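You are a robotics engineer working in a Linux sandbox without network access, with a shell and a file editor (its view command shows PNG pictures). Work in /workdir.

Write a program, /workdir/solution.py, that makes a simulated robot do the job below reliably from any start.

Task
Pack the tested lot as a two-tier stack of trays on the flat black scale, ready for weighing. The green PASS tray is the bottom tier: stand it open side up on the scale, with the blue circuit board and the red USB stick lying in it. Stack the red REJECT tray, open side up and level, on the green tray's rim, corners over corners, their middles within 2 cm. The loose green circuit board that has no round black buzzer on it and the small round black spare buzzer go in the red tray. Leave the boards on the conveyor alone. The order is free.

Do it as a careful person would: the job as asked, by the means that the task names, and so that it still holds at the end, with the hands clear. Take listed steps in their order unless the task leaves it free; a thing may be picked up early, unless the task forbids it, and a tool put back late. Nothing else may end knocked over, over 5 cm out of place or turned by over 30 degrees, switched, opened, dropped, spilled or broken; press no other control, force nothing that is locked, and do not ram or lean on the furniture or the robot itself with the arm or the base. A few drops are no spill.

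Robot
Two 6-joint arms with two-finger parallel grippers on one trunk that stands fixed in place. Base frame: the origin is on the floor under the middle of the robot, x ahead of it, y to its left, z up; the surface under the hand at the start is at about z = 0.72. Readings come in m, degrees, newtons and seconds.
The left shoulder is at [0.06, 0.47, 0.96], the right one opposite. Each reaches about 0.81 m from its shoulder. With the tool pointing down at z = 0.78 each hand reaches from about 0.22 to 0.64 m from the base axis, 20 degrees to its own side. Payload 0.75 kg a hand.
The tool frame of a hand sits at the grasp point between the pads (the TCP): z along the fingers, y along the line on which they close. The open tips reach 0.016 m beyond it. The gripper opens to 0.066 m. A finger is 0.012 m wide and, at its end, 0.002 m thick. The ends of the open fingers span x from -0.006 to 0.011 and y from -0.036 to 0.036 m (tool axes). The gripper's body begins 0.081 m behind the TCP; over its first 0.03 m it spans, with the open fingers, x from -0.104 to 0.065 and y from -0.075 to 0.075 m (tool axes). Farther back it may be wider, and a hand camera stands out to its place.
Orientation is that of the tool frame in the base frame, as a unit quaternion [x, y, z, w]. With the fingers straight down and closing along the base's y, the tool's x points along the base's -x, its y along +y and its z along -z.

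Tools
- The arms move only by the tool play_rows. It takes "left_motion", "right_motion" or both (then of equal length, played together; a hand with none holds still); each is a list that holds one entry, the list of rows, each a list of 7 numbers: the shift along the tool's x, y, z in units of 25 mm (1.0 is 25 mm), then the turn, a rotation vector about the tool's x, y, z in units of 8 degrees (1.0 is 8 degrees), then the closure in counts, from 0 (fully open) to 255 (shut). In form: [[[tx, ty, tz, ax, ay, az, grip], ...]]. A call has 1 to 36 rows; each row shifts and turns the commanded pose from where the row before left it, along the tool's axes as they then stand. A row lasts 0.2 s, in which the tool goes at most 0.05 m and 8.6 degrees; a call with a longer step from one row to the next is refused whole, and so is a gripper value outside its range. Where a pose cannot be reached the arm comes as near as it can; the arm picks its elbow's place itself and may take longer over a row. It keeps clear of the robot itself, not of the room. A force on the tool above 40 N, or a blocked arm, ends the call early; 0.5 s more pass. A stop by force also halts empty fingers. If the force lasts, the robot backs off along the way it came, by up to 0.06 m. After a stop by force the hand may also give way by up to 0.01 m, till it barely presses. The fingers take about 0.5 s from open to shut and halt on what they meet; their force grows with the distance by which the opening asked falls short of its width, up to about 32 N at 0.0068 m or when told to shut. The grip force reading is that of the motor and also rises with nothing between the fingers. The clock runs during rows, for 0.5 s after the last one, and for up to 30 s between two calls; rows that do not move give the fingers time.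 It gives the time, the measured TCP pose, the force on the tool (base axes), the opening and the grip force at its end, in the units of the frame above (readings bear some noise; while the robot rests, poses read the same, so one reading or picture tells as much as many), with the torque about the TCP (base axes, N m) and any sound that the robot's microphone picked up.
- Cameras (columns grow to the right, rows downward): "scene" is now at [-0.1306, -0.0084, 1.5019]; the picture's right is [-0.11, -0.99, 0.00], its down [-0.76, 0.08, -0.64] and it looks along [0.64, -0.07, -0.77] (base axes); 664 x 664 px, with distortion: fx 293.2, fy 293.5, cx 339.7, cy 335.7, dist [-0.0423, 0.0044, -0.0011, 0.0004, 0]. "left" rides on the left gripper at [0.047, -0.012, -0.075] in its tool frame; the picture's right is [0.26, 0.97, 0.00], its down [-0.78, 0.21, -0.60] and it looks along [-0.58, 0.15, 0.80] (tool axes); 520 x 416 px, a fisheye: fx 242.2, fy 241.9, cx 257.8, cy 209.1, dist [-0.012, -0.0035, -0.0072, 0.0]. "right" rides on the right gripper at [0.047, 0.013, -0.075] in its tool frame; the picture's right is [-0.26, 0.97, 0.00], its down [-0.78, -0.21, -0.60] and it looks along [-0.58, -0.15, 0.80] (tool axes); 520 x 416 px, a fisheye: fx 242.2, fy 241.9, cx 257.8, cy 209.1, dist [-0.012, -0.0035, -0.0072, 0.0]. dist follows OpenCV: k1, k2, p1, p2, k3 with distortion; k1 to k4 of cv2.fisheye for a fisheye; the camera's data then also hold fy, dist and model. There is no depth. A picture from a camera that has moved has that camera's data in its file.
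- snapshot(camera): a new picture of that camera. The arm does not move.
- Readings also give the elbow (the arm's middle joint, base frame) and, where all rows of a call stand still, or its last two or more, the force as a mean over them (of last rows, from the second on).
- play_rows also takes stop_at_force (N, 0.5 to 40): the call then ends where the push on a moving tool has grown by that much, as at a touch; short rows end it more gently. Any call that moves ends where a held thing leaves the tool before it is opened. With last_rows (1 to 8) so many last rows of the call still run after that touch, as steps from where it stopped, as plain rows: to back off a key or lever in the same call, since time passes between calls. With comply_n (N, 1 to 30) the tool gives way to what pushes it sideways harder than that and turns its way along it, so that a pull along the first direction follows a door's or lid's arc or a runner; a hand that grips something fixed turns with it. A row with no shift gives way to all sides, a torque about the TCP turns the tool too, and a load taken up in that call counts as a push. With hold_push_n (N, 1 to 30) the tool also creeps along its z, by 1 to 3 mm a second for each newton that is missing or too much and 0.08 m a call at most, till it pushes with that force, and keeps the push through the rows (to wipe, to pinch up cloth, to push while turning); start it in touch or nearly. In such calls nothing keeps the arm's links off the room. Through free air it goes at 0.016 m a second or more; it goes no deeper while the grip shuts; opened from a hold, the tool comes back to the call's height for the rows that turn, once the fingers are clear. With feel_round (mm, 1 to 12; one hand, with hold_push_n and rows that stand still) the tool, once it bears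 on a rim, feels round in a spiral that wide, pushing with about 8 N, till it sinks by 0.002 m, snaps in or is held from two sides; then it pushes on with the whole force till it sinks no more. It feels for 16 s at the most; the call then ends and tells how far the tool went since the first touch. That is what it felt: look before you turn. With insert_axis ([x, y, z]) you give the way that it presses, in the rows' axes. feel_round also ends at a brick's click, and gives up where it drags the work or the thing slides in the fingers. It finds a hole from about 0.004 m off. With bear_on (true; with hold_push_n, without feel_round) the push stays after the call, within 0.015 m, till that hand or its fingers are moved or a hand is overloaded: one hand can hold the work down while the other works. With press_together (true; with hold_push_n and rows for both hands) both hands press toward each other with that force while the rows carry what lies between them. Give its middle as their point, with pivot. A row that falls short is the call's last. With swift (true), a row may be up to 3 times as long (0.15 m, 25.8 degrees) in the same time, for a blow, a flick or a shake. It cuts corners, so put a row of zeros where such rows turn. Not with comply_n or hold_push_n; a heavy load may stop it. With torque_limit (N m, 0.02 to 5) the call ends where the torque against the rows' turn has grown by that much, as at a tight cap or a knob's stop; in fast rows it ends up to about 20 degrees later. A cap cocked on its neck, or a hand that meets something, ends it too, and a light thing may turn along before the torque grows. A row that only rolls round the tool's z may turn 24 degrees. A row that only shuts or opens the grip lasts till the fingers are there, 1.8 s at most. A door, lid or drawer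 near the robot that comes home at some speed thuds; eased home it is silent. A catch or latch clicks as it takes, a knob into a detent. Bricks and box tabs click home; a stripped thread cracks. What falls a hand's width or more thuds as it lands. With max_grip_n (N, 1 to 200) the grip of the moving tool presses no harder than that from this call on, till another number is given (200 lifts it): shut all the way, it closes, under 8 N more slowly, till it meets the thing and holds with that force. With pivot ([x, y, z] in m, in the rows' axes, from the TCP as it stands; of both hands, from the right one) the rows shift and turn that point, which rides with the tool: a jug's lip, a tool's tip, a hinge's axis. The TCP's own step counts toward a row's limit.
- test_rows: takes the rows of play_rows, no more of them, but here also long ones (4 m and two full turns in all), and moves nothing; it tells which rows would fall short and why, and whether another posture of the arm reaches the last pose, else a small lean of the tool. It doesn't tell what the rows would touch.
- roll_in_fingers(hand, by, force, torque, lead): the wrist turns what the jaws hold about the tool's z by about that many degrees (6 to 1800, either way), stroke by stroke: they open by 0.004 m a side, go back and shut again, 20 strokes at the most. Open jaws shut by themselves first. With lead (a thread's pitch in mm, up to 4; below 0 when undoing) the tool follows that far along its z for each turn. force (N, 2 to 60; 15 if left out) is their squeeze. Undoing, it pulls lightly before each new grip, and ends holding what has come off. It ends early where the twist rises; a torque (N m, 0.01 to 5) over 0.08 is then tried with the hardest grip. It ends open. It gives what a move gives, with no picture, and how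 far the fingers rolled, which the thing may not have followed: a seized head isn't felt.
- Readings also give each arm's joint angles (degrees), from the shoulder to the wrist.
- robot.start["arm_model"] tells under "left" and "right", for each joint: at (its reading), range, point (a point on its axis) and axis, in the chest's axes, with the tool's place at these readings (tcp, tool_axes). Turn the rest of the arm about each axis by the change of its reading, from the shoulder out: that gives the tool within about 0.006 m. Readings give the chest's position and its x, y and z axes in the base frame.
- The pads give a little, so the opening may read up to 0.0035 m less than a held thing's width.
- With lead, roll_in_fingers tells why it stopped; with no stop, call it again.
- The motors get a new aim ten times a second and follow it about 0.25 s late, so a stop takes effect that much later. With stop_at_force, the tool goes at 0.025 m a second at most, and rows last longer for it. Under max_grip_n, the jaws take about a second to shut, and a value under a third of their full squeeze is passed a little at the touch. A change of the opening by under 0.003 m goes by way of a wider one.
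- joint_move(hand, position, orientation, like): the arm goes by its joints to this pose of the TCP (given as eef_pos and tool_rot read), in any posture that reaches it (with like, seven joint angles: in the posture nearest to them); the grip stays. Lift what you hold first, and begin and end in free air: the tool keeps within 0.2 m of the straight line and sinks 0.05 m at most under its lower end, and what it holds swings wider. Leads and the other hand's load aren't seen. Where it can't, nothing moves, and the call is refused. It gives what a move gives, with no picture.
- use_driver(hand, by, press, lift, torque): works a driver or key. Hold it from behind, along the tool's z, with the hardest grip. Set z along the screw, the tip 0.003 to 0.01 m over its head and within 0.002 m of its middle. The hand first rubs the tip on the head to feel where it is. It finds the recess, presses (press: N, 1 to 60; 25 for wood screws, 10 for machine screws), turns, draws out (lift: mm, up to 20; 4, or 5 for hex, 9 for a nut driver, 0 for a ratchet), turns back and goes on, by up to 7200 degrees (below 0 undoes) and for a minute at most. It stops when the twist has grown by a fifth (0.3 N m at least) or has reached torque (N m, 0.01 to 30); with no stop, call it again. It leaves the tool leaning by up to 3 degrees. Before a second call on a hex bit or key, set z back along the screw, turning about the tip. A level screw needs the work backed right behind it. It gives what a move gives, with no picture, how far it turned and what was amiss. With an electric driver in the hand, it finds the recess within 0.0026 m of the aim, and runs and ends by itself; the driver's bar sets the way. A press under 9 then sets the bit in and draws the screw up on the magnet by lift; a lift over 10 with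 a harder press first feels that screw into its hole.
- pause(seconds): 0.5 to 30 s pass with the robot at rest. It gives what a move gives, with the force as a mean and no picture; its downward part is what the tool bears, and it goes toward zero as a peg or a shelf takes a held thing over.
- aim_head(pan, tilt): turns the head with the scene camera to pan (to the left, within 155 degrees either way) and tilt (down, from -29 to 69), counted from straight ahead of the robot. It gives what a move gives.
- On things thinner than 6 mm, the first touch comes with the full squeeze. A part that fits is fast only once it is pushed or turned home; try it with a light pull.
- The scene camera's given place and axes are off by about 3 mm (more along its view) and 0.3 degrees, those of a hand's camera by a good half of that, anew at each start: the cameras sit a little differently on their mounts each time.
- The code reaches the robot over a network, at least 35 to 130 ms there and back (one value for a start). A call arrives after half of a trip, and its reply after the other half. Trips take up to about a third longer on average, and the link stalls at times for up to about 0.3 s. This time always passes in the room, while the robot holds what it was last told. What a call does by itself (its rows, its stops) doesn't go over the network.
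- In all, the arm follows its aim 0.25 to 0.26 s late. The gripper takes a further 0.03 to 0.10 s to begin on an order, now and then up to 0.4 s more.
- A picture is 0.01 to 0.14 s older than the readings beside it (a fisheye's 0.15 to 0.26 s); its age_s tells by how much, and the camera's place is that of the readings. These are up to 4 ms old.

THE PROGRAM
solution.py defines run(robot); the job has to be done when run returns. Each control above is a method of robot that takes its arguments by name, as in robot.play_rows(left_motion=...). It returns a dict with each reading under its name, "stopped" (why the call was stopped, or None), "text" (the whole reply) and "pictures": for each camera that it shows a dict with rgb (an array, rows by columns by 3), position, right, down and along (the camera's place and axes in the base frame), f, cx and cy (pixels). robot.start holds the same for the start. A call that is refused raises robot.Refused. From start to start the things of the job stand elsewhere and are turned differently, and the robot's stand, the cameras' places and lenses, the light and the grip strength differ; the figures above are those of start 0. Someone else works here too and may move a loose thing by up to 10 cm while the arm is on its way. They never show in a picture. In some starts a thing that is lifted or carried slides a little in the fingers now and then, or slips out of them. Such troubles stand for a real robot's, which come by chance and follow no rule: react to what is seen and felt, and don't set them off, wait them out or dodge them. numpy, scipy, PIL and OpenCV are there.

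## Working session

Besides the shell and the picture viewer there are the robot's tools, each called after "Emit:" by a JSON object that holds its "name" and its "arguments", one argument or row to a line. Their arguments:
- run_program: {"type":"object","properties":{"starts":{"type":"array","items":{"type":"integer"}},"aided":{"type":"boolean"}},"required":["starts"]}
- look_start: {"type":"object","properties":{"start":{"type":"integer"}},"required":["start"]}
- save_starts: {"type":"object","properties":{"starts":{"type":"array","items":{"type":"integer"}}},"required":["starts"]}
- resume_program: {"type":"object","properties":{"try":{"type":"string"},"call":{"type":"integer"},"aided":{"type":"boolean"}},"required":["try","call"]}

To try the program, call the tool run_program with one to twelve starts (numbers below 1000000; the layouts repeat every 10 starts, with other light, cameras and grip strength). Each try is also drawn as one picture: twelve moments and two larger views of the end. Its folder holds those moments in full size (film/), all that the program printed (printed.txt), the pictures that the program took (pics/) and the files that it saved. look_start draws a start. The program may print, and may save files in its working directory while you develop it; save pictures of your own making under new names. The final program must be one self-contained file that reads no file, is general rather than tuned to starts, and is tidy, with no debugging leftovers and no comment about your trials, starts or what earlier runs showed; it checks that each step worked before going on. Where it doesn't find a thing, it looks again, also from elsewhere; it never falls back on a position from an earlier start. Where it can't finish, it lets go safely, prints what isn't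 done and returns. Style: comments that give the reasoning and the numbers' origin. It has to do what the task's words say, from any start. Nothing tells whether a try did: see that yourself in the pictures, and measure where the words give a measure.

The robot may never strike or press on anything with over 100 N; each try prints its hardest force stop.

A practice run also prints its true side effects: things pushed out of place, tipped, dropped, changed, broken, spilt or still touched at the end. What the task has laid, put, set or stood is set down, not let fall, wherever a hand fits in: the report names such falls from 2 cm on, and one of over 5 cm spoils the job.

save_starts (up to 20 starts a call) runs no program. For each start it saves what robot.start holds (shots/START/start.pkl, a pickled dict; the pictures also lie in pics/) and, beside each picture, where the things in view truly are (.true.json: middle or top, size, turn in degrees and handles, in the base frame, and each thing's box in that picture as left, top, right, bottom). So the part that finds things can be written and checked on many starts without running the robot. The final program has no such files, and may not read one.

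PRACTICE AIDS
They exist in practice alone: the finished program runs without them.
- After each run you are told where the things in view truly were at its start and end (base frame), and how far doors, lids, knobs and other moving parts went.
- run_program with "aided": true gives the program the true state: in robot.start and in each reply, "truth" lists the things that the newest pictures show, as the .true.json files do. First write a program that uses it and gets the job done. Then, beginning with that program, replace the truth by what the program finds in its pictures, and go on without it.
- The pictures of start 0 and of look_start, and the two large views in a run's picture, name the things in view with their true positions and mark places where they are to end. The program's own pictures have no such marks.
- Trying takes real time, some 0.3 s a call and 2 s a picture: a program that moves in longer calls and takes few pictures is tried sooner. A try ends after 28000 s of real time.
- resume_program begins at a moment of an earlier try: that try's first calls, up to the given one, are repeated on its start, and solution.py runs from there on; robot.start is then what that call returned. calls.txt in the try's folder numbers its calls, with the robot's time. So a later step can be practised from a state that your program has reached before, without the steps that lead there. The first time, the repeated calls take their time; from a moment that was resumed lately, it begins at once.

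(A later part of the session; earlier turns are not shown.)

```bash
cd /workdir && cat dev/h.py && sed -n '/^\[140\]/,/^\[200\]/p' runs/041_start169/log.txt | cut -c1-200 | head -80
```

```text
# ======== dev harness ========
import pickle, traceback, time
np.set_printoptions(precision=1, suppress=True, linewidth=200)
_N={'scale':'kitchen scale','green tray':'pass tray','red tray':'reject tray','blue board':'circuit board','green board':'circuit board without a buzzer','USB stick':'usb stick','buzzer':'spare buzzer'}
_TR={}; _F=[None,None,None]; _CALL=[0]; _SNAP=[0]; _CASES=[]; _LAST=[None]; _J=[]; _LOADED=set()
def _w(*a):
    print('[%d]'%_CALL[0],*a,file=_F[0]); _F[0].flush()
def _tp(n):
    t=_TR.get(_N[n])
    if t is None: return None
    return flat(t['centre'][0],t['centre'][1],t['foot_top_z'][0],(t['yaw']+(90 if t['size'][1]>t['size'][0] else 0))*DEG)
def _e(T,T0):
    if T is None or T0 is None: return None
    return np.r_[(T[:3,3]-T0[:3,3])*1000,wrap(yaw_of(T)-yaw_of(T0),np.pi)/DEG,tilt_of(T)/DEG]
def _md(d): return np.r_[d[:3]*1000,d[3:]/DEG]
class _Rob:
    def __init__(s,r): s.r=r; s.start=r.start; s.Refused=r.Refused; s.upd(r.start)
    def upd(s,r):
        for t in r.get('truth',[]) or []:
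            if 'size' in t and 'centre' in t and t['name'] in _N.values() and t['centre'][0]<0.72:
                o=_TR.get(t['name']); _TR[t['name']]=t
                if o is not None and _F[0] is not None and np.linalg.norm(np.subtract(o['centre'],t['centre']))>0.0025 and t['name'] not in _LOADED:
                    _w('TRUE MOVE',t['name'],np.subtract(t['centre'],o['centre'])*1000,'tilt',t.get('tilt'))
    def __getattr__(s,k):
        f=getattr(s.r,k)
        def g(**a):
            try: r=f(**a)
            except s.Refused as e: _w('REFUSED',k,e); raise
            _CALL[0]+=1
            if _J and _J[0].load: _LOADED.update(_N[x.name] for x in _J[0].bench.things if _J[0].load.thing in (x,x.holder))
            if k=='snapshot':
                s.upd(r)
                if not _J[0].load and a['camera']=='scene': _LOADED.clear()
                _SNAP[0]+=1; r['pictures'][a['camera']]['n']=_SNAP[0]
            else: _LAST[0]=r
            if r.get('stopped'): _w('STOPPED',r['stopped'])
            if 'heard' in r.get('text','') or 'sound' in r.get('text',''): _w('SOUND',[l for l in r['text'].split('\n') if 'heard' in l or 'sound' in l])
            return r
        return g
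def _wrap(cls,name,after,before=None):
    f=getattr(cls,name)
    def g(self,*a,**k):
        if before: before(self,name,*a)
        r=f(self,*a,**k); after(self,r,*a); return r
    setattr(cls,name,g)
def _case(b,kind,v,t,*a):
    _CASES.append(dict(kind=kind,call=_CALL[0],n=v.lens.get('n'),lens={k:x for k,x in v.lens.items() if k!='rgb'},place=v.place.copy(),
      blockers=[(T,s.corners,s.normals,s.offsets) for T,s in v.blockers],thing=t.name,args=a,
      state=[(x.holder and x.holder.name,x.seat) for x in b.things],astray=[x.astray for x in b.things],truth={x.name:_tp(x.name) for x in b.things},tilt={x.name:_TR.get(_N[x.name],{}).get('tilt') for x in b.things}))
def _rel(a,b):
    A,B=_tp(a),_tp(b)
    if A is None or B is None: return None
    return '%s tilt %s'%(_e(inv(B)@A,np.eye(4))[:4],_TR[_N[a]].get('tilt'))
def _se(t):
    if t.pose is None: return ' None'
    return (_e(t.pose,_tp(t.name))[:4] if _tp(t.name) is not None else t.pose[:3,3]*1000).round().astype(int)
_wrap(Bench,'survey',lambda j,r,v:_w('survey',j.rear[:2,3]*1000,*['%s%s%s'%(t.name,'*' if t.holder else '',_se(t)) for t in j.things if t.holder is None or isinstance(t,Tray)]))
_wrap(Bench,'see',lambda j,r,arm,t,*a:_w('see',arm.side,t.name,r,'ASTRAY'*t.astray+'OVER'*int(getattr(t,'overturned',0)),'%.2f %.2f'%(_F[2].score,_F[2].share) if _F[2] else None,_F[2] and _F[2].spread[3:5]/DEG,'err',_e(t.pose,_tp(t.name)),*(['shift',arm.shift*1000,Rotation.from_matrix(arm.twist).as_rotvec()/DEG] if isinstance(t,Tray) else [])))
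_mp=make_plan
def make_plan(b,arms,t,*a):
    p=_mp(b,arms,t,*a)
    if p is None: return p
    _w('PLAN',t.name,p.arm.side,'lean %.0f'%(np.arcsin(-p.grip[2,0])/DEG),p.grip[:3,3]*1000,'spot',p.spot[:2,3]*1000); return p
_wrap(Job,'pick',lambda j,p,t:_w('picked',t.name,'gap %.1f'%(p.arm.gap*1000)))
_wrap(Job,'lay',lambda j,p,t:_w('LAID',t.name,t.holder and t.holder.name,'seat',_e(t.seat,np.eye(4)) if t.holder else '','true',_rel(t.name,j.bench.homes[t].name)))
_wrap(Job,'stack',lambda j,p:_w('STACKED',_e(j.bench.red.seat,np.eye(4)),'true',_rel('red tray','green tray')))
_wrap(Bench,'stands',lambda b,r,v:_w('stands',r,np.array(getattr(b,'dbg',[0]))*1000),lambda b,k,v:_case(b,k,v,b.red))
_wrap(Job,'seek',lambda j,p,t:_w('SOUGHT',t.name,t.holder and t.holder.name,_e(t.pose,_tp(t.name)),'true tilt',_TR.get(_N[t.name],{}).get('tilt'),'z',_TR.get(_N[t.name],{}).get('foot_top_z')))
_MV=[]
_wrap(Arm,'move',lambda a,r,g,*x:_MV.append((a.hand[2,3]-g[2,3])*1000))
_wrap(Arm,'touch_down',lambda a,h,g,*r:_w('touch',a.side,'over %.1f'%(h*1000),'hand-goal',_md(minus(a.hand,g)),'deficits',np.array(_MV)),lambda *a:_MV.clear())
_wrap(Bench,'spot',lambda j,f,*a:0,_case)
_wrap(Bench,'sight',lambda j,f,*a:_F.__setitem__(2,f))
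_fo=fit_outline
def fit_outline(view,thing,guess,sigma):
    f=_fo(view,thing,guess,sigma); _F[1]=f; return f
_wrap(Bench,'refit',lambda j,T,v,t,g,*a:_w('  refit',t.name,'%.2f'%_F[1].share,_F[1].count,None if _F[1].pose is None else _md(minus(_F[1].pose,g)),'err',_e(T,_tp(t.name))),_case)
_wrap(Job,'offset',lambda j,off,*a:_w('   stack off',_md(off),'true',_e(_tp('red tray'),None if _tp('green tray') is None else raised(_tp('green tray'),.035)),_TR.get('reject tray',{}).get('tilt')))
_wrap(Job,'__init__',lambda j,r,*a:_J.__setitem__(slice(None),[j]))
_ti=Trouble.__init__
def _tinit(s,*a): _ti(s,*a); _w('TROUBLE',*a)
Trouble.__init__=_tinit
_run=run
def run(robot):
    _F[:]=[open('log.txt','w'),None,None]; _TR.clear(); _CALL[0]=_SNAP[0]=0; _CASES.clear(); t0=time.process_time()
    try: _run(_Rob(robot))
    except Exception:
        _w(traceback.format_exc()); print('CRASH',traceback.format_exc()[-300:])
    _w('END cpu %.0f'%(time.process_time()-t0),'t',_LAST[0]['t'],*['| %s %s'%(t.name,_rel(t.name,h.name)) for t,h in _J[0].bench.homes.items()])
    pickle.dump(dict(cases=_CASES,gains=dict(scene=_J[0].gain,**{a.side:a.gain for a in _J[0].arms})),open('cases.pkl','wb'))
[140]   refit red tray 0.97 105 [-1.7  0.6  0.  -0.   0.   0. ] err [13.6  2.1 -0.  -0.3  0. ]
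[140] stands True [0]
[140] survey [57. 53.] scale[13  3  0  0] green tray*[13  2  0  0] red tray*[14  2  0  0] green board[ 9  5  0 -1] buzzer[12  3  0  0]
[140] PLAN buzzer right lean 7 [-0.  -1.  16.9] spot [-41. -12.]
[142] see right red tray True  0.94 1.00 [0.6 0.7] err [13.6  2.1 -0.  -0.3  0. ] shift [20.4 -7.6 -0.2] [-3.8 -0.6 -0.1]
[145] see right buzzer True  0.35 1.00 [2.7 2.3] err [21.3  1.3 -3.7  0.   0. ]
[147]   refit buzzer 1.00 24 [-1.4  0.6  0.  -0.1 -1.   0. ] err [20.   1.9 -3.7  0.   1. ]
[154] touch right over 7.1 hand-goal [ 1.6 -0.1  7.5  0.1  0.1 -0.1] deficits [-1.5  0.5  0.1  2.   4.6]
[155]   refit buzzer 1.00 24 [-2.3 -3.5 -4.5  0.3 -0.6  0. ] err [18.8  0.7 -0.5 -0.1  0.7]
[165] touch right over -0.6 hand-goal [ 2.6  2.1 -0.2  0.4 -0.4  0. ] deficits [-2.1  0.9  1.5  1.   1.4  1.3  2.6  5. ]
[166]   refit buzzer 1.00 24 [-1.7 -2.1 -4.6 -0.  -1.3 -0. ] err [19.3  0.6 -0.2 -0.   1.3]
[177] touch right over -1.1 hand-goal [ 1.7  1.2 -0.6  0.1 -0.1 -0.1] deficits [-0.   0.6  1.3  1.7  0.9  0.   0.9  2.5  4.9]
[178]   refit buzzer 1.00 24 [-0.9 -0.7 -4.5  0.1 -0.8 -0. ] err [19.3  0.8  0.1 -0.   0.8]
[189] touch right over -1.5 hand-goal [ 0.8  0.8 -1.1  0.1 -0.2  0.1] deficits [ 0.1  0.2 -0.3  0.3 -1.6 -0.2 -0.2  2.2  4.5]
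[190]   refit buzzer 1.00 24 [-0.2 -0.6 -4.4  0.  -1.1 -0. ] err [19.   0.8 -0.4  0.3  1.1]
[201] touch right over -0.8 hand-goal [ 2.3  2.   0.   0.4 -0.4 -0.1] deficits [-1.2  1.1 -0.2  0.5  1.2  0.9  1.6  3.8  6.4]
[202]   refit buzzer 1.00 24 [-1.2 -1.8 -5.2  0.1 -0.9 -0. ] err [19.2  0.8 -0.6  0.3  0.9]
[213] touch right over -1.3 hand-goal [ 1.6  0.6 -1.   0.1 -0.2 -0.2] deficits [0.9 0.3 0.4 0.6 0.1 0.5 0.7 2.2 4.7]
[214]   refit buzzer 1.00 24 [-0.7  0.2 -4.6 -0.  -1.3 -0. ] err [19.2  0.8 -0.5  0.1  1.3]
[224] touch right over -1.1 hand-goal [ 0.7  0.3  0.2 -0.4 -0.1  0. ] deficits [ 0.5  0.1  0.4 -1.  -1.  -1.8  0.   2.4]
[224] TROUBLE the fingers do not get round the buzzer
[227]   refit red tray 0.97 105 [-0.   0.1  0.  -0.   0.   0. ] err [13.6  2.3 -0.  -0.3  0. ]
[227] stands True [0]
[227] survey [57. 53.] scale[13  3  0  0] green tray*[13  2  0  0] red tray*[14  2  0  0] green board[ 8  6  0 -1] buzzer[13  2  0  0]
[227] PLAN buzzer right lean 7 [-0.  -1.  16.9] spot [-41. -12.]
[229] see right red tray True  0.98 1.00 [0.5 0.6] err [13.6  2.3 -0.  -0.3  0. ] shift [19.9 -7.  -0.3] [-3.9 -0.6 -0. ]
[232] see right buzzer True  0.35 1.00 [2.7 2.4] err [20.6  1.4 -3.2  0.1  0. ]
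[234]   refit buzzer 1.00 24 [-0.6  0.7  0.2 -0.1 -1.   0. ] err [20.   2.1 -3.   0.1  1. ]
[241] touch right over 6.2 hand-goal [-0.6  0.6  7.3  0.2  0.6 -0.1] deficits [-1.8 -0.3 -0.6  1.7  4. ]
[242]   refit buzzer 1.00 24 [-0.4 -4.4 -4.8 -0.1 -1.2 -0. ] err [18.5  0.9 -0.   0.1  1.2]
[253] touch right over -1.9 hand-goal [ 0.1  0.4 -1.6 -0.2 -0.1 -0.3] deficits [-0.2  0.2  1.4  0.5 -0.1  0.7 -0.1  2.   4.3]
[254]   refit buzzer 1.00 24 [ 0.9  0.6 -4.6  0.1 -0.7 -0. ] err [18.7  1.3 -0.8 -0.1  0.7]
[255] picked buzzer gap 11.1
[257]   refit buzzer 0.43 3 [-2.3 -4.1  0.6 -0.  -0.   0. ] err None
[257]   refit red tray 1.00 45 [ 4.8 -0.1  1.4 -0.  -0.3 -0.9] err [18.4  2.1  1.4 -1.2  0.3]
[265] touch right over 5.0 hand-goal [ 1.2  0.6  5.5  0.5 -0.2  0. ] deficits [-0.1  0.1 -1.3  0.9  3.1]
[270] TRUE MOVE pass tray [3. 0. 0.] tilt 0
[270] see right red tray True  0.97 1.00 [0.6 0.6] err [17.4  1.1 -0.  -1.2  0. ] shift [23.2 -6.8 -0.4] [-4.  -0.6 -1.3]
[270] see right buzzer True  0.79 1.00 [2.7 2.6] err [16.3  0.2 -5.   0.8  0. ]
[270] LAID buzzer red tray seat [-39.9 -12.    3.   90.    0. ] true [39.2 12.3  4.  88. ] tilt 0
[272]   refit red tray 0.96 104 [-3.5  0.4  0.  -0.   0.   1.2] err [13.9  1.5 -0.   0.   0. ]
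[272] stands True [0]
[272] survey [57. 53.] scale[13  3  0  0] green tray*[7 2 0 1] red tray*[14  2  0  0] green board[ 8  6  0 -1]
[272] PLAN green board left lean -0 [-1.  24.2 21. ] spot [22.4  0. ]
[274] see left red tray True  0.95 1.00 [0.6 0.6] err [13.9  1.5 -0.   0.   0. ] shift [12.  -0.4  5.4] [-0.7 -0.7 -4.9]
[274] see left buzzer True  0.81 1.00 [2.6 2.3] err [13.7  1.1 -3.8  2.   0. ]
[277] see left green board True  0.22 0.68 [2.7 1.6] err [12.  -0.6 -0.  -0.3  0. ]
[279]   refit green board 0.75 58 [ 0.5  0.1  0.1 -0.1  0.   0.1] err [12.5 -0.4  0.1 -0.2  0.1]
[286] touch left over 5.8 hand-goal [ 0.7 -0.5  6.6  0.2  0.3  0.6] deficits [-2.5 -0.2  0.1  1.9  4.3]
[287] picked green board gap 4.5
[289]   refit green board 1.00 38 [-0.   1.1 -1.4 -0.2  0.2  1. ] err [14.3  1.6 -0.1  0.3  0.2]
[289]   refit red tray 1.00 16 [ 0.5  0.1 -0.  -0.   0.  -0.1] err [14.4  1.6 -0.  -0.1  0. ]
[300] touch left over -1.5 hand-goal [ 0.2 -1.3 -1.4 -0.3  0.   0. ] deficits [ 0.9 -1.5 -1.2 -1.4 -0.2  0.1  1.9  4. ]
[305] see left red tray True  0.92 1.00 [0.6 0.7] err [13.4  2.6 -0.  -0.1  0. ] shift [12.7 -0.4  5.6] [-0.5 -0.7 -5. ]
[305] see left green board True  0.65 1.00 [1.4 1.8] err [14.4  2.6 -1.2 -0.4  0. ]
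[305] see left buzzer True  0.77 1.00 [2.6 2.3] err [13.9  1.3 -3.4  1.9  0. ]
[305] LAID green board red tray seat [21.  -0.3  3.  -0.3  0. ] true [-21.   -0.6   4.    0. ] tilt 0
[307]   refit red tray 0.90 97 [-0.2 -0.4  0.  -0.   0.   0.2] err [13.2  2.2 -0.   0.1  0. ]
[307] stands True [0]
[307] survey [57. 53.] scale[13  3  0  0] green tray*[6 2 0 1] red tray*[13  2  0  0]
[307] END cpu 84 t 559.7 | buzzer [38.2 11.3  4.  88. ] tilt 0 | green tray [ 18.  -2.  18. -89.] tilt 0 | USB stick [44.  -0.8  4.  89. ] tilt 0 | blue board [-19.   -2.7   4.   -1. ] tilt 0 | red tr
```

```bash
cd /workdir && diff -r src_old9 src
```

```text
diff -r src_old9/p2_things.py src/p2_things.py
134a135,140
> class Front(Thing):
>     """The conveyor's blue front, a landmark. More blue stands behind it, so its ring is uneven."""
> 
>     cell, fussy, faint = 4 * MM, 0.0, 0.3
> 
> 
diff -r src_old9/p5_bench.py src/p5_bench.py
6c6,7
< # where its fixture comes nearest.
---
> # where its fixture comes nearest. Parts may lie close to the rear ones, which are therefore shifted
> # by as much as the conveyor's front is seen to stand from FRONT.
14c15,16
< FIXTURES = [DECK, FRAME, POST, CONVEYOR, MACHINE, PANEL]
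---
> NEAR, REAR = (DECK, FRAME, POST), (CONVEYOR, MACHINE, PANEL)
> FRONT = np.array([0.652, -0.166, TABLE])
27a30
>         self.front, self.rear = Front("conveyor's front", "blue", (740, 4, 95, 0, 95)), np.eye(4)
67c70
<         return Room(t for t in self.others() if t is not thing)
---
>         return Room(self.rear, [t for t in self.others() if t is not thing])
101c104
<             masked.blockers.append((np.eye(4), Solid(box(*PANEL), 15 * MM)))
---
>             masked.blockers.append((self.rear, Solid(box(*PANEL), 15 * MM)))
186a190,193
>         middle, span = FRONT[:2] + STAND_PLAY / 2, np.full(2, 2 * STAND_PLAY)
>         score, T = search(view, self.front, middle, span, TABLE, self.front.cell, [90 * DEG])[0]
>         if score > self.front.faint:
>             self.rear = pose(T[:3, 3] - FRONT)
189c196
<                          for fixture in (CONVEYOR, MACHINE, PANEL)]
---
>                          for fixture in REAR]
diff -r src_old9/p6_plan.py src/p6_plan.py
10c10,11
<     """The fixtures and some things as boxes to keep clear of; solid counts a tray's inside too."""
---
>     """The fixtures, the rear ones with their shift, and some things as boxes to keep clear of;
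>     solid counts a tray's inside too."""
12,13c13,14
<     def __init__(self, things, solid=False):
<         boxes = [(np.eye(4), low, high) for low, high in np.array(FIXTURES)]
---
>     def __init__(self, shift, things, solid=False):
>         boxes = [(np.eye(4), *fixture) for fixture in NEAR] + [(inv(shift), *fixture) for fixture in REAR]
95c96
<     room = Room(bench.others(thing), solid=True)
---
>     room = Room(bench.rear, bench.others(thing), solid=True)
120c121
<     room, best = Room(bench.others(), solid=True), (np.inf, None)
---
>     room, best = Room(bench.rear, bench.others(), solid=True), (np.inf, None)
```

```bash
cd /workdir && cat src/p4_arm.py && cat src/p1_geometry.py
```

```text
# ---------------------------------------------------------------- arms

JOINTS = [0, 1, 3, 4, 5, 6]  # of the seven readings, the third belongs to no joint


class Chain:
    """An arm's kinematics, from robot.start["arm_model"]. Its joints are, in this order: waist,
    shoulder, elbow, forearm roll, wrist bend and wrist roll."""

    def __init__(self, model, chest):
        self.zero = np.array(model["at"])[JOINTS] * DEG
        # 5 degrees inside the ranges, and away from the straight elbow and the straight wrist,
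        # near which the robot cannot follow its rows.
        self.low, self.high = np.array(model["range"])[JOINTS].T * DEG + [[5 * DEG], [-5 * DEG]]
        self.high[2], self.low[4] = 161 * DEG, 10 * DEG
        self.points = apply(chest, np.array(model["point"])[JOINTS])
        axes = np.array(model["axis"])[JOINTS] @ chest[:3, :3].T
        self.axes = axes / np.linalg.norm(axes, axis=1, keepdims=True)
        self.tool = chest @ pose(model["tcp"], orthonormal(np.transpose(model["tool_axes"])))
        self.shoulder = self.points[1]
        self.wrist = apply(inv(self.tool), self.points[4])

    def forward(self, q):
        """Tool pose, Jacobian and a point on each joint's axis."""
        R, p, axes, points = np.eye(3), np.zeros(3), np.empty((6, 3)), np.empty((6, 3))
        for i, angle in enumerate(q - self.zero):
            axes[i], points[i] = R @ self.axes[i], R @ self.points[i] + p
            R = R @ turn(*self.axes[i] * angle)
            p = points[i] - R @ self.points[i]
        T = pose(p, R) @ self.tool
        return T, np.vstack([np.cross(axes, T[:3, 3] - points).T, axes.T]), points

    def solve(self, goal, q):
        """Newton's method from q, in steps short enough to keep its posture. Also tells whether it got there."""
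        for _ in range(30):
            T, J, _ = self.forward(q)
            e = minus(goal, T)
            if np.abs(e).max() < 2e-5:
                return q, True
            step = np.linalg.solve(J.T @ J + 1e-6 * np.eye(6), J.T @ e)
            q = q + step * min(1, 0.4 / np.abs(step).max())
        return q, False

    def arm_vector(self, T):
        """From the shoulder to the wrist, with the tool at T."""
        return apply(T, self.wrist) - self.shoulder

    def angles(self, T, near=None):
        """Joint angles for a pose (elbow up, wrist bent down), or None where it is out of reach."""
        v = self.arm_vector(T)
        if np.linalg.norm(v) > 0.603:  # upper arm and forearm make 0.606 m
            return None
        q = near
        if near is None:
            q = np.r_[np.arctan2(v[1], v[0]) * self.axes[0, 2], np.array([20, 95, 0, 65, 0]) * DEG]
            seed, J, _ = self.forward(q)
            q[5] = minus(T, seed)[3:] @ J[3:, 5]
        q, solved = self.solve(T, q)
        if near is None:
            q[5] = wrap(q[5])
        return q if solved and (q > self.low).all() and (q < self.high).all() else None

    def follow(self, path, q):
        """Joint angles along a path, going on from q; None if a part of it is out of reach."""
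        angles = []
        for T in path:
            q = self.angles(T, q)
            if q is None:
                return None
            angles.append(q)
        return angles

    def strain(self, T, q):
        """How near a pose lies to the ends of the arm's reach; 1 is worth avoiding. The length
        weighs most: beyond 0.59 m the joints' friction alone can read as the 40 N that end a call."""
        over = [(np.linalg.norm(self.arm_vector(T)) - 0.570) / 0.008, (q[2] - 145 * DEG) / (6 * DEG),
                (30 * DEG - q[4]) / (8 * DEG), (abs(q[5]) - 140 * DEG) / (10 * DEG)]
        return np.sum(np.maximum(over, 0) ** 2)


def eased(length):
    """Fractions of a way that is length steps long. They start and end gently, and as the middle
    ones are 1.3 times the mean, there are that many more of them."""
    n = int(np.ceil(1.3 * length + 1e-9))
    s = np.arange(1, n + 1) / n
    return s - 0.3 * np.sin(2 * np.pi * s) / (2 * np.pi)


def line(A, B, step, long_way=False):
    """Poses from A to B. The turn about the vertical is kept apart from the rest, so that what
    is held level stays level. A turn counts as the way that a point 0.22 m off, like the wrist, goes."""
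    D = B[:3, :3] @ A[:3, :3].T
    yaw = np.arctan2(D[1, 0] - D[0, 1], D[0, 0] + D[1, 1])
    rest = Rotation.from_matrix(turn(z=-yaw) @ D).as_rotvec()
    if long_way:
        yaw -= np.copysign(2 * np.pi, yaw)
    shift = B[:3, 3] - A[:3, 3]
    length = max(np.linalg.norm(shift), np.hypot(yaw, np.linalg.norm(rest)) * 0.22) / step
    return [pose(A[:3, 3] + shift * k, turn(z=yaw * k) @ turn(*rest * k) @ A[:3, :3]) for k in eased(length)]


def hand_balls(gap):
    """Balls (x, y, z, radius in the tool frame) that fill the fingers, the body (given), the
    camera (given) and, last, the two that fill the wrist."""
    half = gap / 2 / MM
    finger = [(x, half + r, z, r) for z, r, xs in [(14, 2, (-4, 6)), (5, 3, (-5, 7)), (-5, 4.5, (-6, 8)),
                                                   (-16, 6.5, (-7, 8)), (-30, 10, (-8, 9)), (-50, 15, (-12, 12))]
              for x in xs]
    body = [(x, y, -96, 15) for x in np.linspace(-89, 50, 7) for y in np.linspace(-60, 60, 6)]
    rest = [(47, 0, -80, 22), (0, 0, -150, 45), (0, 0, -200, 45)]
    return np.array(finger + [(x, -y, z, r) for x, y, z, r in finger] + body + rest) * MM


class Arm:
    """One arm with its gripper and camera. It has three poses: the one last commanded, the one
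    read from the motors, which lags behind that, and the hand's true one. Goals are true poses."""

    def __init__(self, robot, side):
        start = robot.start
        self.robot, self.side = robot, side
        chest = pose(start["chest position"], np.transpose(start["chest axes"]))
        self.chain = Chain(start["arm_model"][side], chest)
        self.note(start)
        self.mount = inv(self.read) @ View(start["pictures"][side]).place
        self.lens, self.gain = start["pictures"][side], white_balance(start["pictures"][side])
        self.command, self.grip = None, 0
        # The way each joint last went, and what its lag is beyond the model, for either way.
        self.way, self.trim = np.ones(6), np.zeros((2, 6))
        # The true pose against the one that is read.
        self.shift, self.twist = np.zeros(3), np.eye(3)

    def note(self, reply):
        """Take over the readings. The angles are solved for the pose, which is read more finely."""
        side = self.side
        self.read = pose(reply[side + "_eef_pos"], Rotation.from_quat(reply[side + "_tool_rot"]).as_matrix())
        self.joints = [float(angle) for angle in reply[side + "_joint angles"]]
        self.q = self.chain.solve(self.read, np.array(self.joints)[JOINTS] * DEG)[0]
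        self.gap = reply[side + "_finger_gap"]

    @property
    def hand(self):
        """Where the hand truly is, as far as its camera has told."""
        return pose(self.read[:3, 3] + self.shift, self.twist @ self.read[:3, :3])

    def as_read(self, T):
        """What the motors read when the hand is truly at T."""
        return pose(T[:3, 3] - self.shift, self.twist.T @ T[:3, :3])

    def correct(self, seen, known):
        """Take the hand to be where it must be for a thing seen at one pose to stand at the other."""
        hand = known @ inv(seen) @ self.hand
        self.shift, self.twist = hand[:3, 3] - self.read[:3, 3], hand[:3, :3] @ self.read[:3, :3].T

    def angles(self, T):
        return self.chain.angles(self.as_read(T))

    def within_reach(self, T):
        """T, drawn in towards the shoulder till the arm is no longer than 0.585 m (see Chain.strain)."""
        v = self.chain.arm_vector(self.as_read(T))
        share = np.sqrt(max(0.585 ** 2 - v[2] ** 2, 0)) / np.linalg.norm(v[:2])
        return pose(v * (1, 1, 0) * min(share - 1, 0)) @ T

    def balls(self, T, q, gap):
        """The hand and, last, four balls for the forearm, in the base frame."""
        local = hand_balls(gap)
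        elbow, wrist = self.chain.forward(q)[2][[2, 4]]
        forearm = [np.r_[wrist + (elbow - wrist) * k, 35 * MM] for k in (0.2, 0.4, 0.6, 0.8)]
        return np.vstack([np.column_stack([apply(T, local[:, :3]), local[:, 3]]), forearm])

    def view(self):
        """A new picture. The camera's place in it is a fresher reading than the last move's."""
        picture = self.robot.snapshot(camera=self.side)["pictures"][self.side]
        view = View(picture, self.gain)
        self.read = view.place @ inv(self.mount)
        self.q = self.chain.solve(self.read, self.q)[0]
        view.place = self.hand @ self.mount
        view.blockers = [(self.hand, solid) for solid in finger_solids(self.gap, 3 * MM)]
        return view

    def lag(self, q, way):
        """How far the joints come to rest from their command: the arm's weight draws them down
        and friction holds them back. At the shoulder both grow with the reach (degrees, measured)."""
        reach = np.linalg.norm(self.chain.arm_vector(self.chain.forward(q)[0])[:2])
        weight = np.array([0, 4.0 * reach - 0.46, 0.28, 0, 0.1, 0])
        friction = np.array([0.15, 1.85 * reach + 0.35, 0.28, 0.2, 0.1, 0.15])
        return (weight - way * friction) * DEG + ((1 + way) * self.trim[0] + (1 - way) * self.trim[1]) / 2

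    def resync(self):
        """Rows go on from the commanded pose, which is not known at first or after a stop.
        joint_move sets it outright; 20 mm up is more than the arm sags, so the hand does not sink."""
        goal = raised(self.read, 20 * MM)
        try:
            self.note(self.robot.joint_move(hand=self.side, position=goal[:3, 3].tolist(), like=self.joints,
                                            orientation=Rotation.from_matrix(goal[:3, :3]).as_quat().tolist()))
        except self.robot.Refused:
            goal = self.chain.forward(self.q - self.lag(self.q, self.way))[0]
        self.command = goal

    def play(self, commands, still=0):
        """Command these poses, then stand for some rows. A row counts in 25 mm and 8 degrees, and
        may be 50 mm and 8.6 degrees long; a call takes 36 of them (given)."""
        if self.command is None:
            self.resync()
        rows = []
        for T in commands:
            local = inv(self.command) @ T
            rv = Rotation.from_matrix(local[:3, :3]).as_rotvec()
            n = int(np.ceil(max(np.linalg.norm(local[:3, 3]) / 0.048, np.linalg.norm(rv) / (8.3 * DEG), 1e-6)))
            for i in range(n):
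                rows.append([*turn(*rv * -i / n) @ local[:3, 3] / n / 0.025, *rv / n / (8 * DEG), self.grip])
            self.command = T
        rows += [[0] * 6 + [self.grip]] * still
        for i in range(0, len(rows), 36):
            try:
                reply = self.robot.play_rows(**{self.side + "_motion": [np.array(rows[i:i + 36], float).tolist()]})
            except self.robot.Refused as refusal:
                self.command = None
                raise Trouble("a move was refused: %s" % refusal)
            self.note(reply)
            if reply["stopped"]:
                self.command = None
                raise Trouble("a move was %s" % reply["stopped"])

    def run(self, angles, free=True):
        """Go through these joint angles, each commanded ahead by its lag, and come to rest."""
        commands, before = [], self.q
        for q in angles:
            self.way = np.where(np.abs(q - before) > 0.02 * DEG, np.sign(q - before), self.way)
            if not free:
                # Near a touch the shoulder counts as going down: a change of its way moves the command by 2 cm.
                self.way[1] = 1
            commands.append(self.chain.forward(q - self.lag(q, self.way))[0])
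            before = q
        self.play(commands, still=2)
        if free:
            # In free air what is left over is lag, and trims the next command; that of the other
            # way a little too, as a load adds to both. More than any lag means that the arm is caught.
            if np.abs(self.q - angles[-1]).max() > 4 * DEG:
                self.command = None
                raise Trouble("the %s arm did not get where it was sent" % self.side)
            self.trim += np.outer([1, 1], self.q - angles[-1]) * np.where([self.way > 0, self.way < 0], 1, 0.3)
            self.trim = np.clip(self.trim, -1.2 * DEG, 1.2 * DEG)

    def trace(self, path, free=True):
        angles = self.chain.follow([self.as_read(T) for T in path], self.q)
        if angles is None:
            raise Trouble("the %s arm cannot reach far enough" % self.side)
        self.run(angles, free)

    def move(self, goal, step=20 * MM, free=True):
        """Go straight to goal. A step takes 0.2 s (given), so 20 mm is 0.1 m a second."""
        self.trace(line(self.hand, goal, step), free)

    def swing(self, goal):
        """Go to goal by the joints, which cannot leave the arm's reach on the way. The steps are
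        two thirds of what a row allows, since the way bends."""
        q = self.angles(goal)
        if q is None:
            raise Trouble("the %s arm cannot reach far enough" % self.side)
        length = max(np.linalg.norm(goal[:3, 3] - self.hand[:3, 3]) / (33 * MM), np.abs(q - self.q).max() / (6 * DEG))
        self.run([self.q + (q - self.q) * k for k in eased(length)])

    def touch_down(self, goal, start, step=2.5 * MM, beyond=True):
        """Lower the hand to start over goal, and on in steps till it is held up, or is at goal
        and may not go beyond. Tells how far over goal it ends.

        The force reading is mostly friction, so the touch is told by the height: two steps bring
        the hand down by less than one. At about 1 N a millimetre the soft arm then presses with a
        few newtons, and a command in the middle of the shoulder's friction takes those off."""
        self.move(raised(goal, start), 12 * MM)
        height, over = min(start, self.hand[2, 3] - goal[2, 3]), []
        while height > -35 * MM:  # the goal may be wrong by as much as a tray is high
            height -= step
            self.move(raised(goal, height), free=False)
            over.append(self.hand[2, 3] - goal[2, 3])
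            if (len(over) > 2 and over[-3] - over[-1] < 0.8 * step) or (not beyond and over[-1] < 1 * MM):
                pressing = self.command
                self.play([self.chain.forward(self.q - self.lag(self.q, np.array([0, -0.15, 0, 0, 0, 0])))[0]], still=1)
                if self.grip < 255 and self.hand[2, 3] - goal[2, 3] > over[-1] + 1.5 * MM:
                    self.play([pressing], still=2)  # that has lifted the open fingers off what they are to grip
                return over[-1]
        raise Trouble("the %s hand met nothing where it should" % self.side)

    def set_gap(self, gap):
        """Open or shut the fingers; 0 is the full grip."""
        self.grip = int(np.clip(255 * (1 - gap / FULL_GAP), 0, 255))
        self.play([], still=2)
"""Packs the tested lot as a two-tier stack of trays on the scale.

The stack is built from the bottom up: green tray onto the scale, USB stick and blue board into
it, red tray onto its rim, buzzer and green board into that. So the trays are carried empty, and
the scale, in the middle of the bench, is a place that either arm reaches. Only a part that lies
on the scale, or that the stack would hide, is packed beforehand.

The scene camera tells where things stand, and all places are counted in its frame. The hands lie
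millimetres and degrees from where their motors say, so before each grip the hand's camera looks
into a tray: a large, level outline at a known place, which gives the hand's true pose. Heights
are found by touch. The trays have 3 mm walls and no lip, so the free hand's camera watches the
rims while the red tray is set down.

The bench is surveyed anew after every step, and whatever is not in its place is done again. That
also covers a thing that someone has moved or that has slipped out of the fingers.

Numbers marked "given" are from the robot's description or the task. The sizes of the things and
fixtures, their colours and the joints' lag are measured on this equipment. Lengths are in metres
and angles in radians; poses are 4 x 4 matrices.
"""

import collections
import contextlib
import copy
import itertools

import cv2
import numpy as np
from scipy import fft
from scipy.spatial import ConvexHull
from scipy.spatial.transform import Rotation

MM = 0.001
DEG = np.pi / 180


class Trouble(Exception):
    """A step did not work. The job frees the hands, looks at the bench again and goes on."""


# ---------------------------------------------------------------- geometry

def pose(p=(0, 0, 0), R=None):
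    T = np.eye(4)
    T[:3, 3] = p
    if R is not None:
        T[:3, :3] = R
    return T


def turn(x=0.0, y=0.0, z=0.0):
    """Rotation matrix of a rotation vector."""
    return cv2.Rodrigues(np.array([x, y, z], float))[0]


def flat(x, y, z, yaw=0.0):
    """A level pose."""
    return pose((x, y, z), turn(z=yaw))


def raised(T, dz):
    return pose((0, 0, dz)) @ T


def inv(T):
    return pose(-T[:3, :3].T @ T[:3, 3], T[:3, :3].T)


def apply(T, points):
    return np.asarray(points, float) @ T[:3, :3].T + T[:3, 3]


def minus(A, B):
    """Shift and turn (six numbers, base axes) that take pose B to pose A."""
    return np.r_[A[:3, 3] - B[:3, 3], Rotation.from_matrix(A[:3, :3] @ B[:3, :3].T).as_rotvec()]


def plus(T, d):
    """The inverse of minus: T, shifted and turned by d."""
    return pose(T[:3, 3] + d[:3], turn(*d[3:]) @ T[:3, :3])


def yaw_of(T):
    return np.arctan2(T[1, 0], T[0, 0])


def tilt_of(T):
    return np.arccos(np.clip(T[2, 2], -1, 1))


def levelled(T, z=None):
    """T without its tilt, and at the height z if that is given."""
    return flat(T[0, 3], T[1, 3], T[2, 3] if z is None else z, yaw_of(T))


def wrap(angle, period=2 * np.pi):
    return (angle + period / 2) % period - period / 2


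def apart(A, B):
    """The distance between two poses, seen from above."""
    return np.linalg.norm(A[:2, 3] - B[:2, 3])


def between(some, others):
    """The least gap between two sets of balls (x, y, z, radius)."""
    return (np.linalg.norm(some[:, None, :3] - others[:, :3], axis=-1) - some[:, None, 3] - others[:, 3]).min()


def orthonormal(M):
    """The rotation nearest to M; axes are reported with few digits."""
    u, _, vt = np.linalg.svd(np.asarray(M, float))
    return u @ vt


def box(low, high):
    """The eight corners of a box, from low to high."""
    return np.array(list(itertools.product(*zip(low, high))), float)


class Solid:
    """A convex body, to ask what it hides from a camera."""

    def __init__(self, corners, margin=0.0):
        self.corners = corners
        planes = np.unique(ConvexHull(corners).equations.round(6), axis=0)
        self.normals, self.offsets = planes[:, :3], planes[:, 3] - margin

    def hides(self, eye, points):
        """A line of sight is cut if it is behind all faces at once before it gets to its point."""
        start = self.normals @ eye + self.offsets
        rate = self.normals @ (points - eye).T
        t = -start[:, None] / np.where(np.abs(rate) < 1e-9, 1e-9, rate)
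        enter = np.where(rate < 0, t, 0).max(0)
        leave = np.where(rate >= 0, t, 1).min(0)
        return enter < np.minimum(leave, 1)
```

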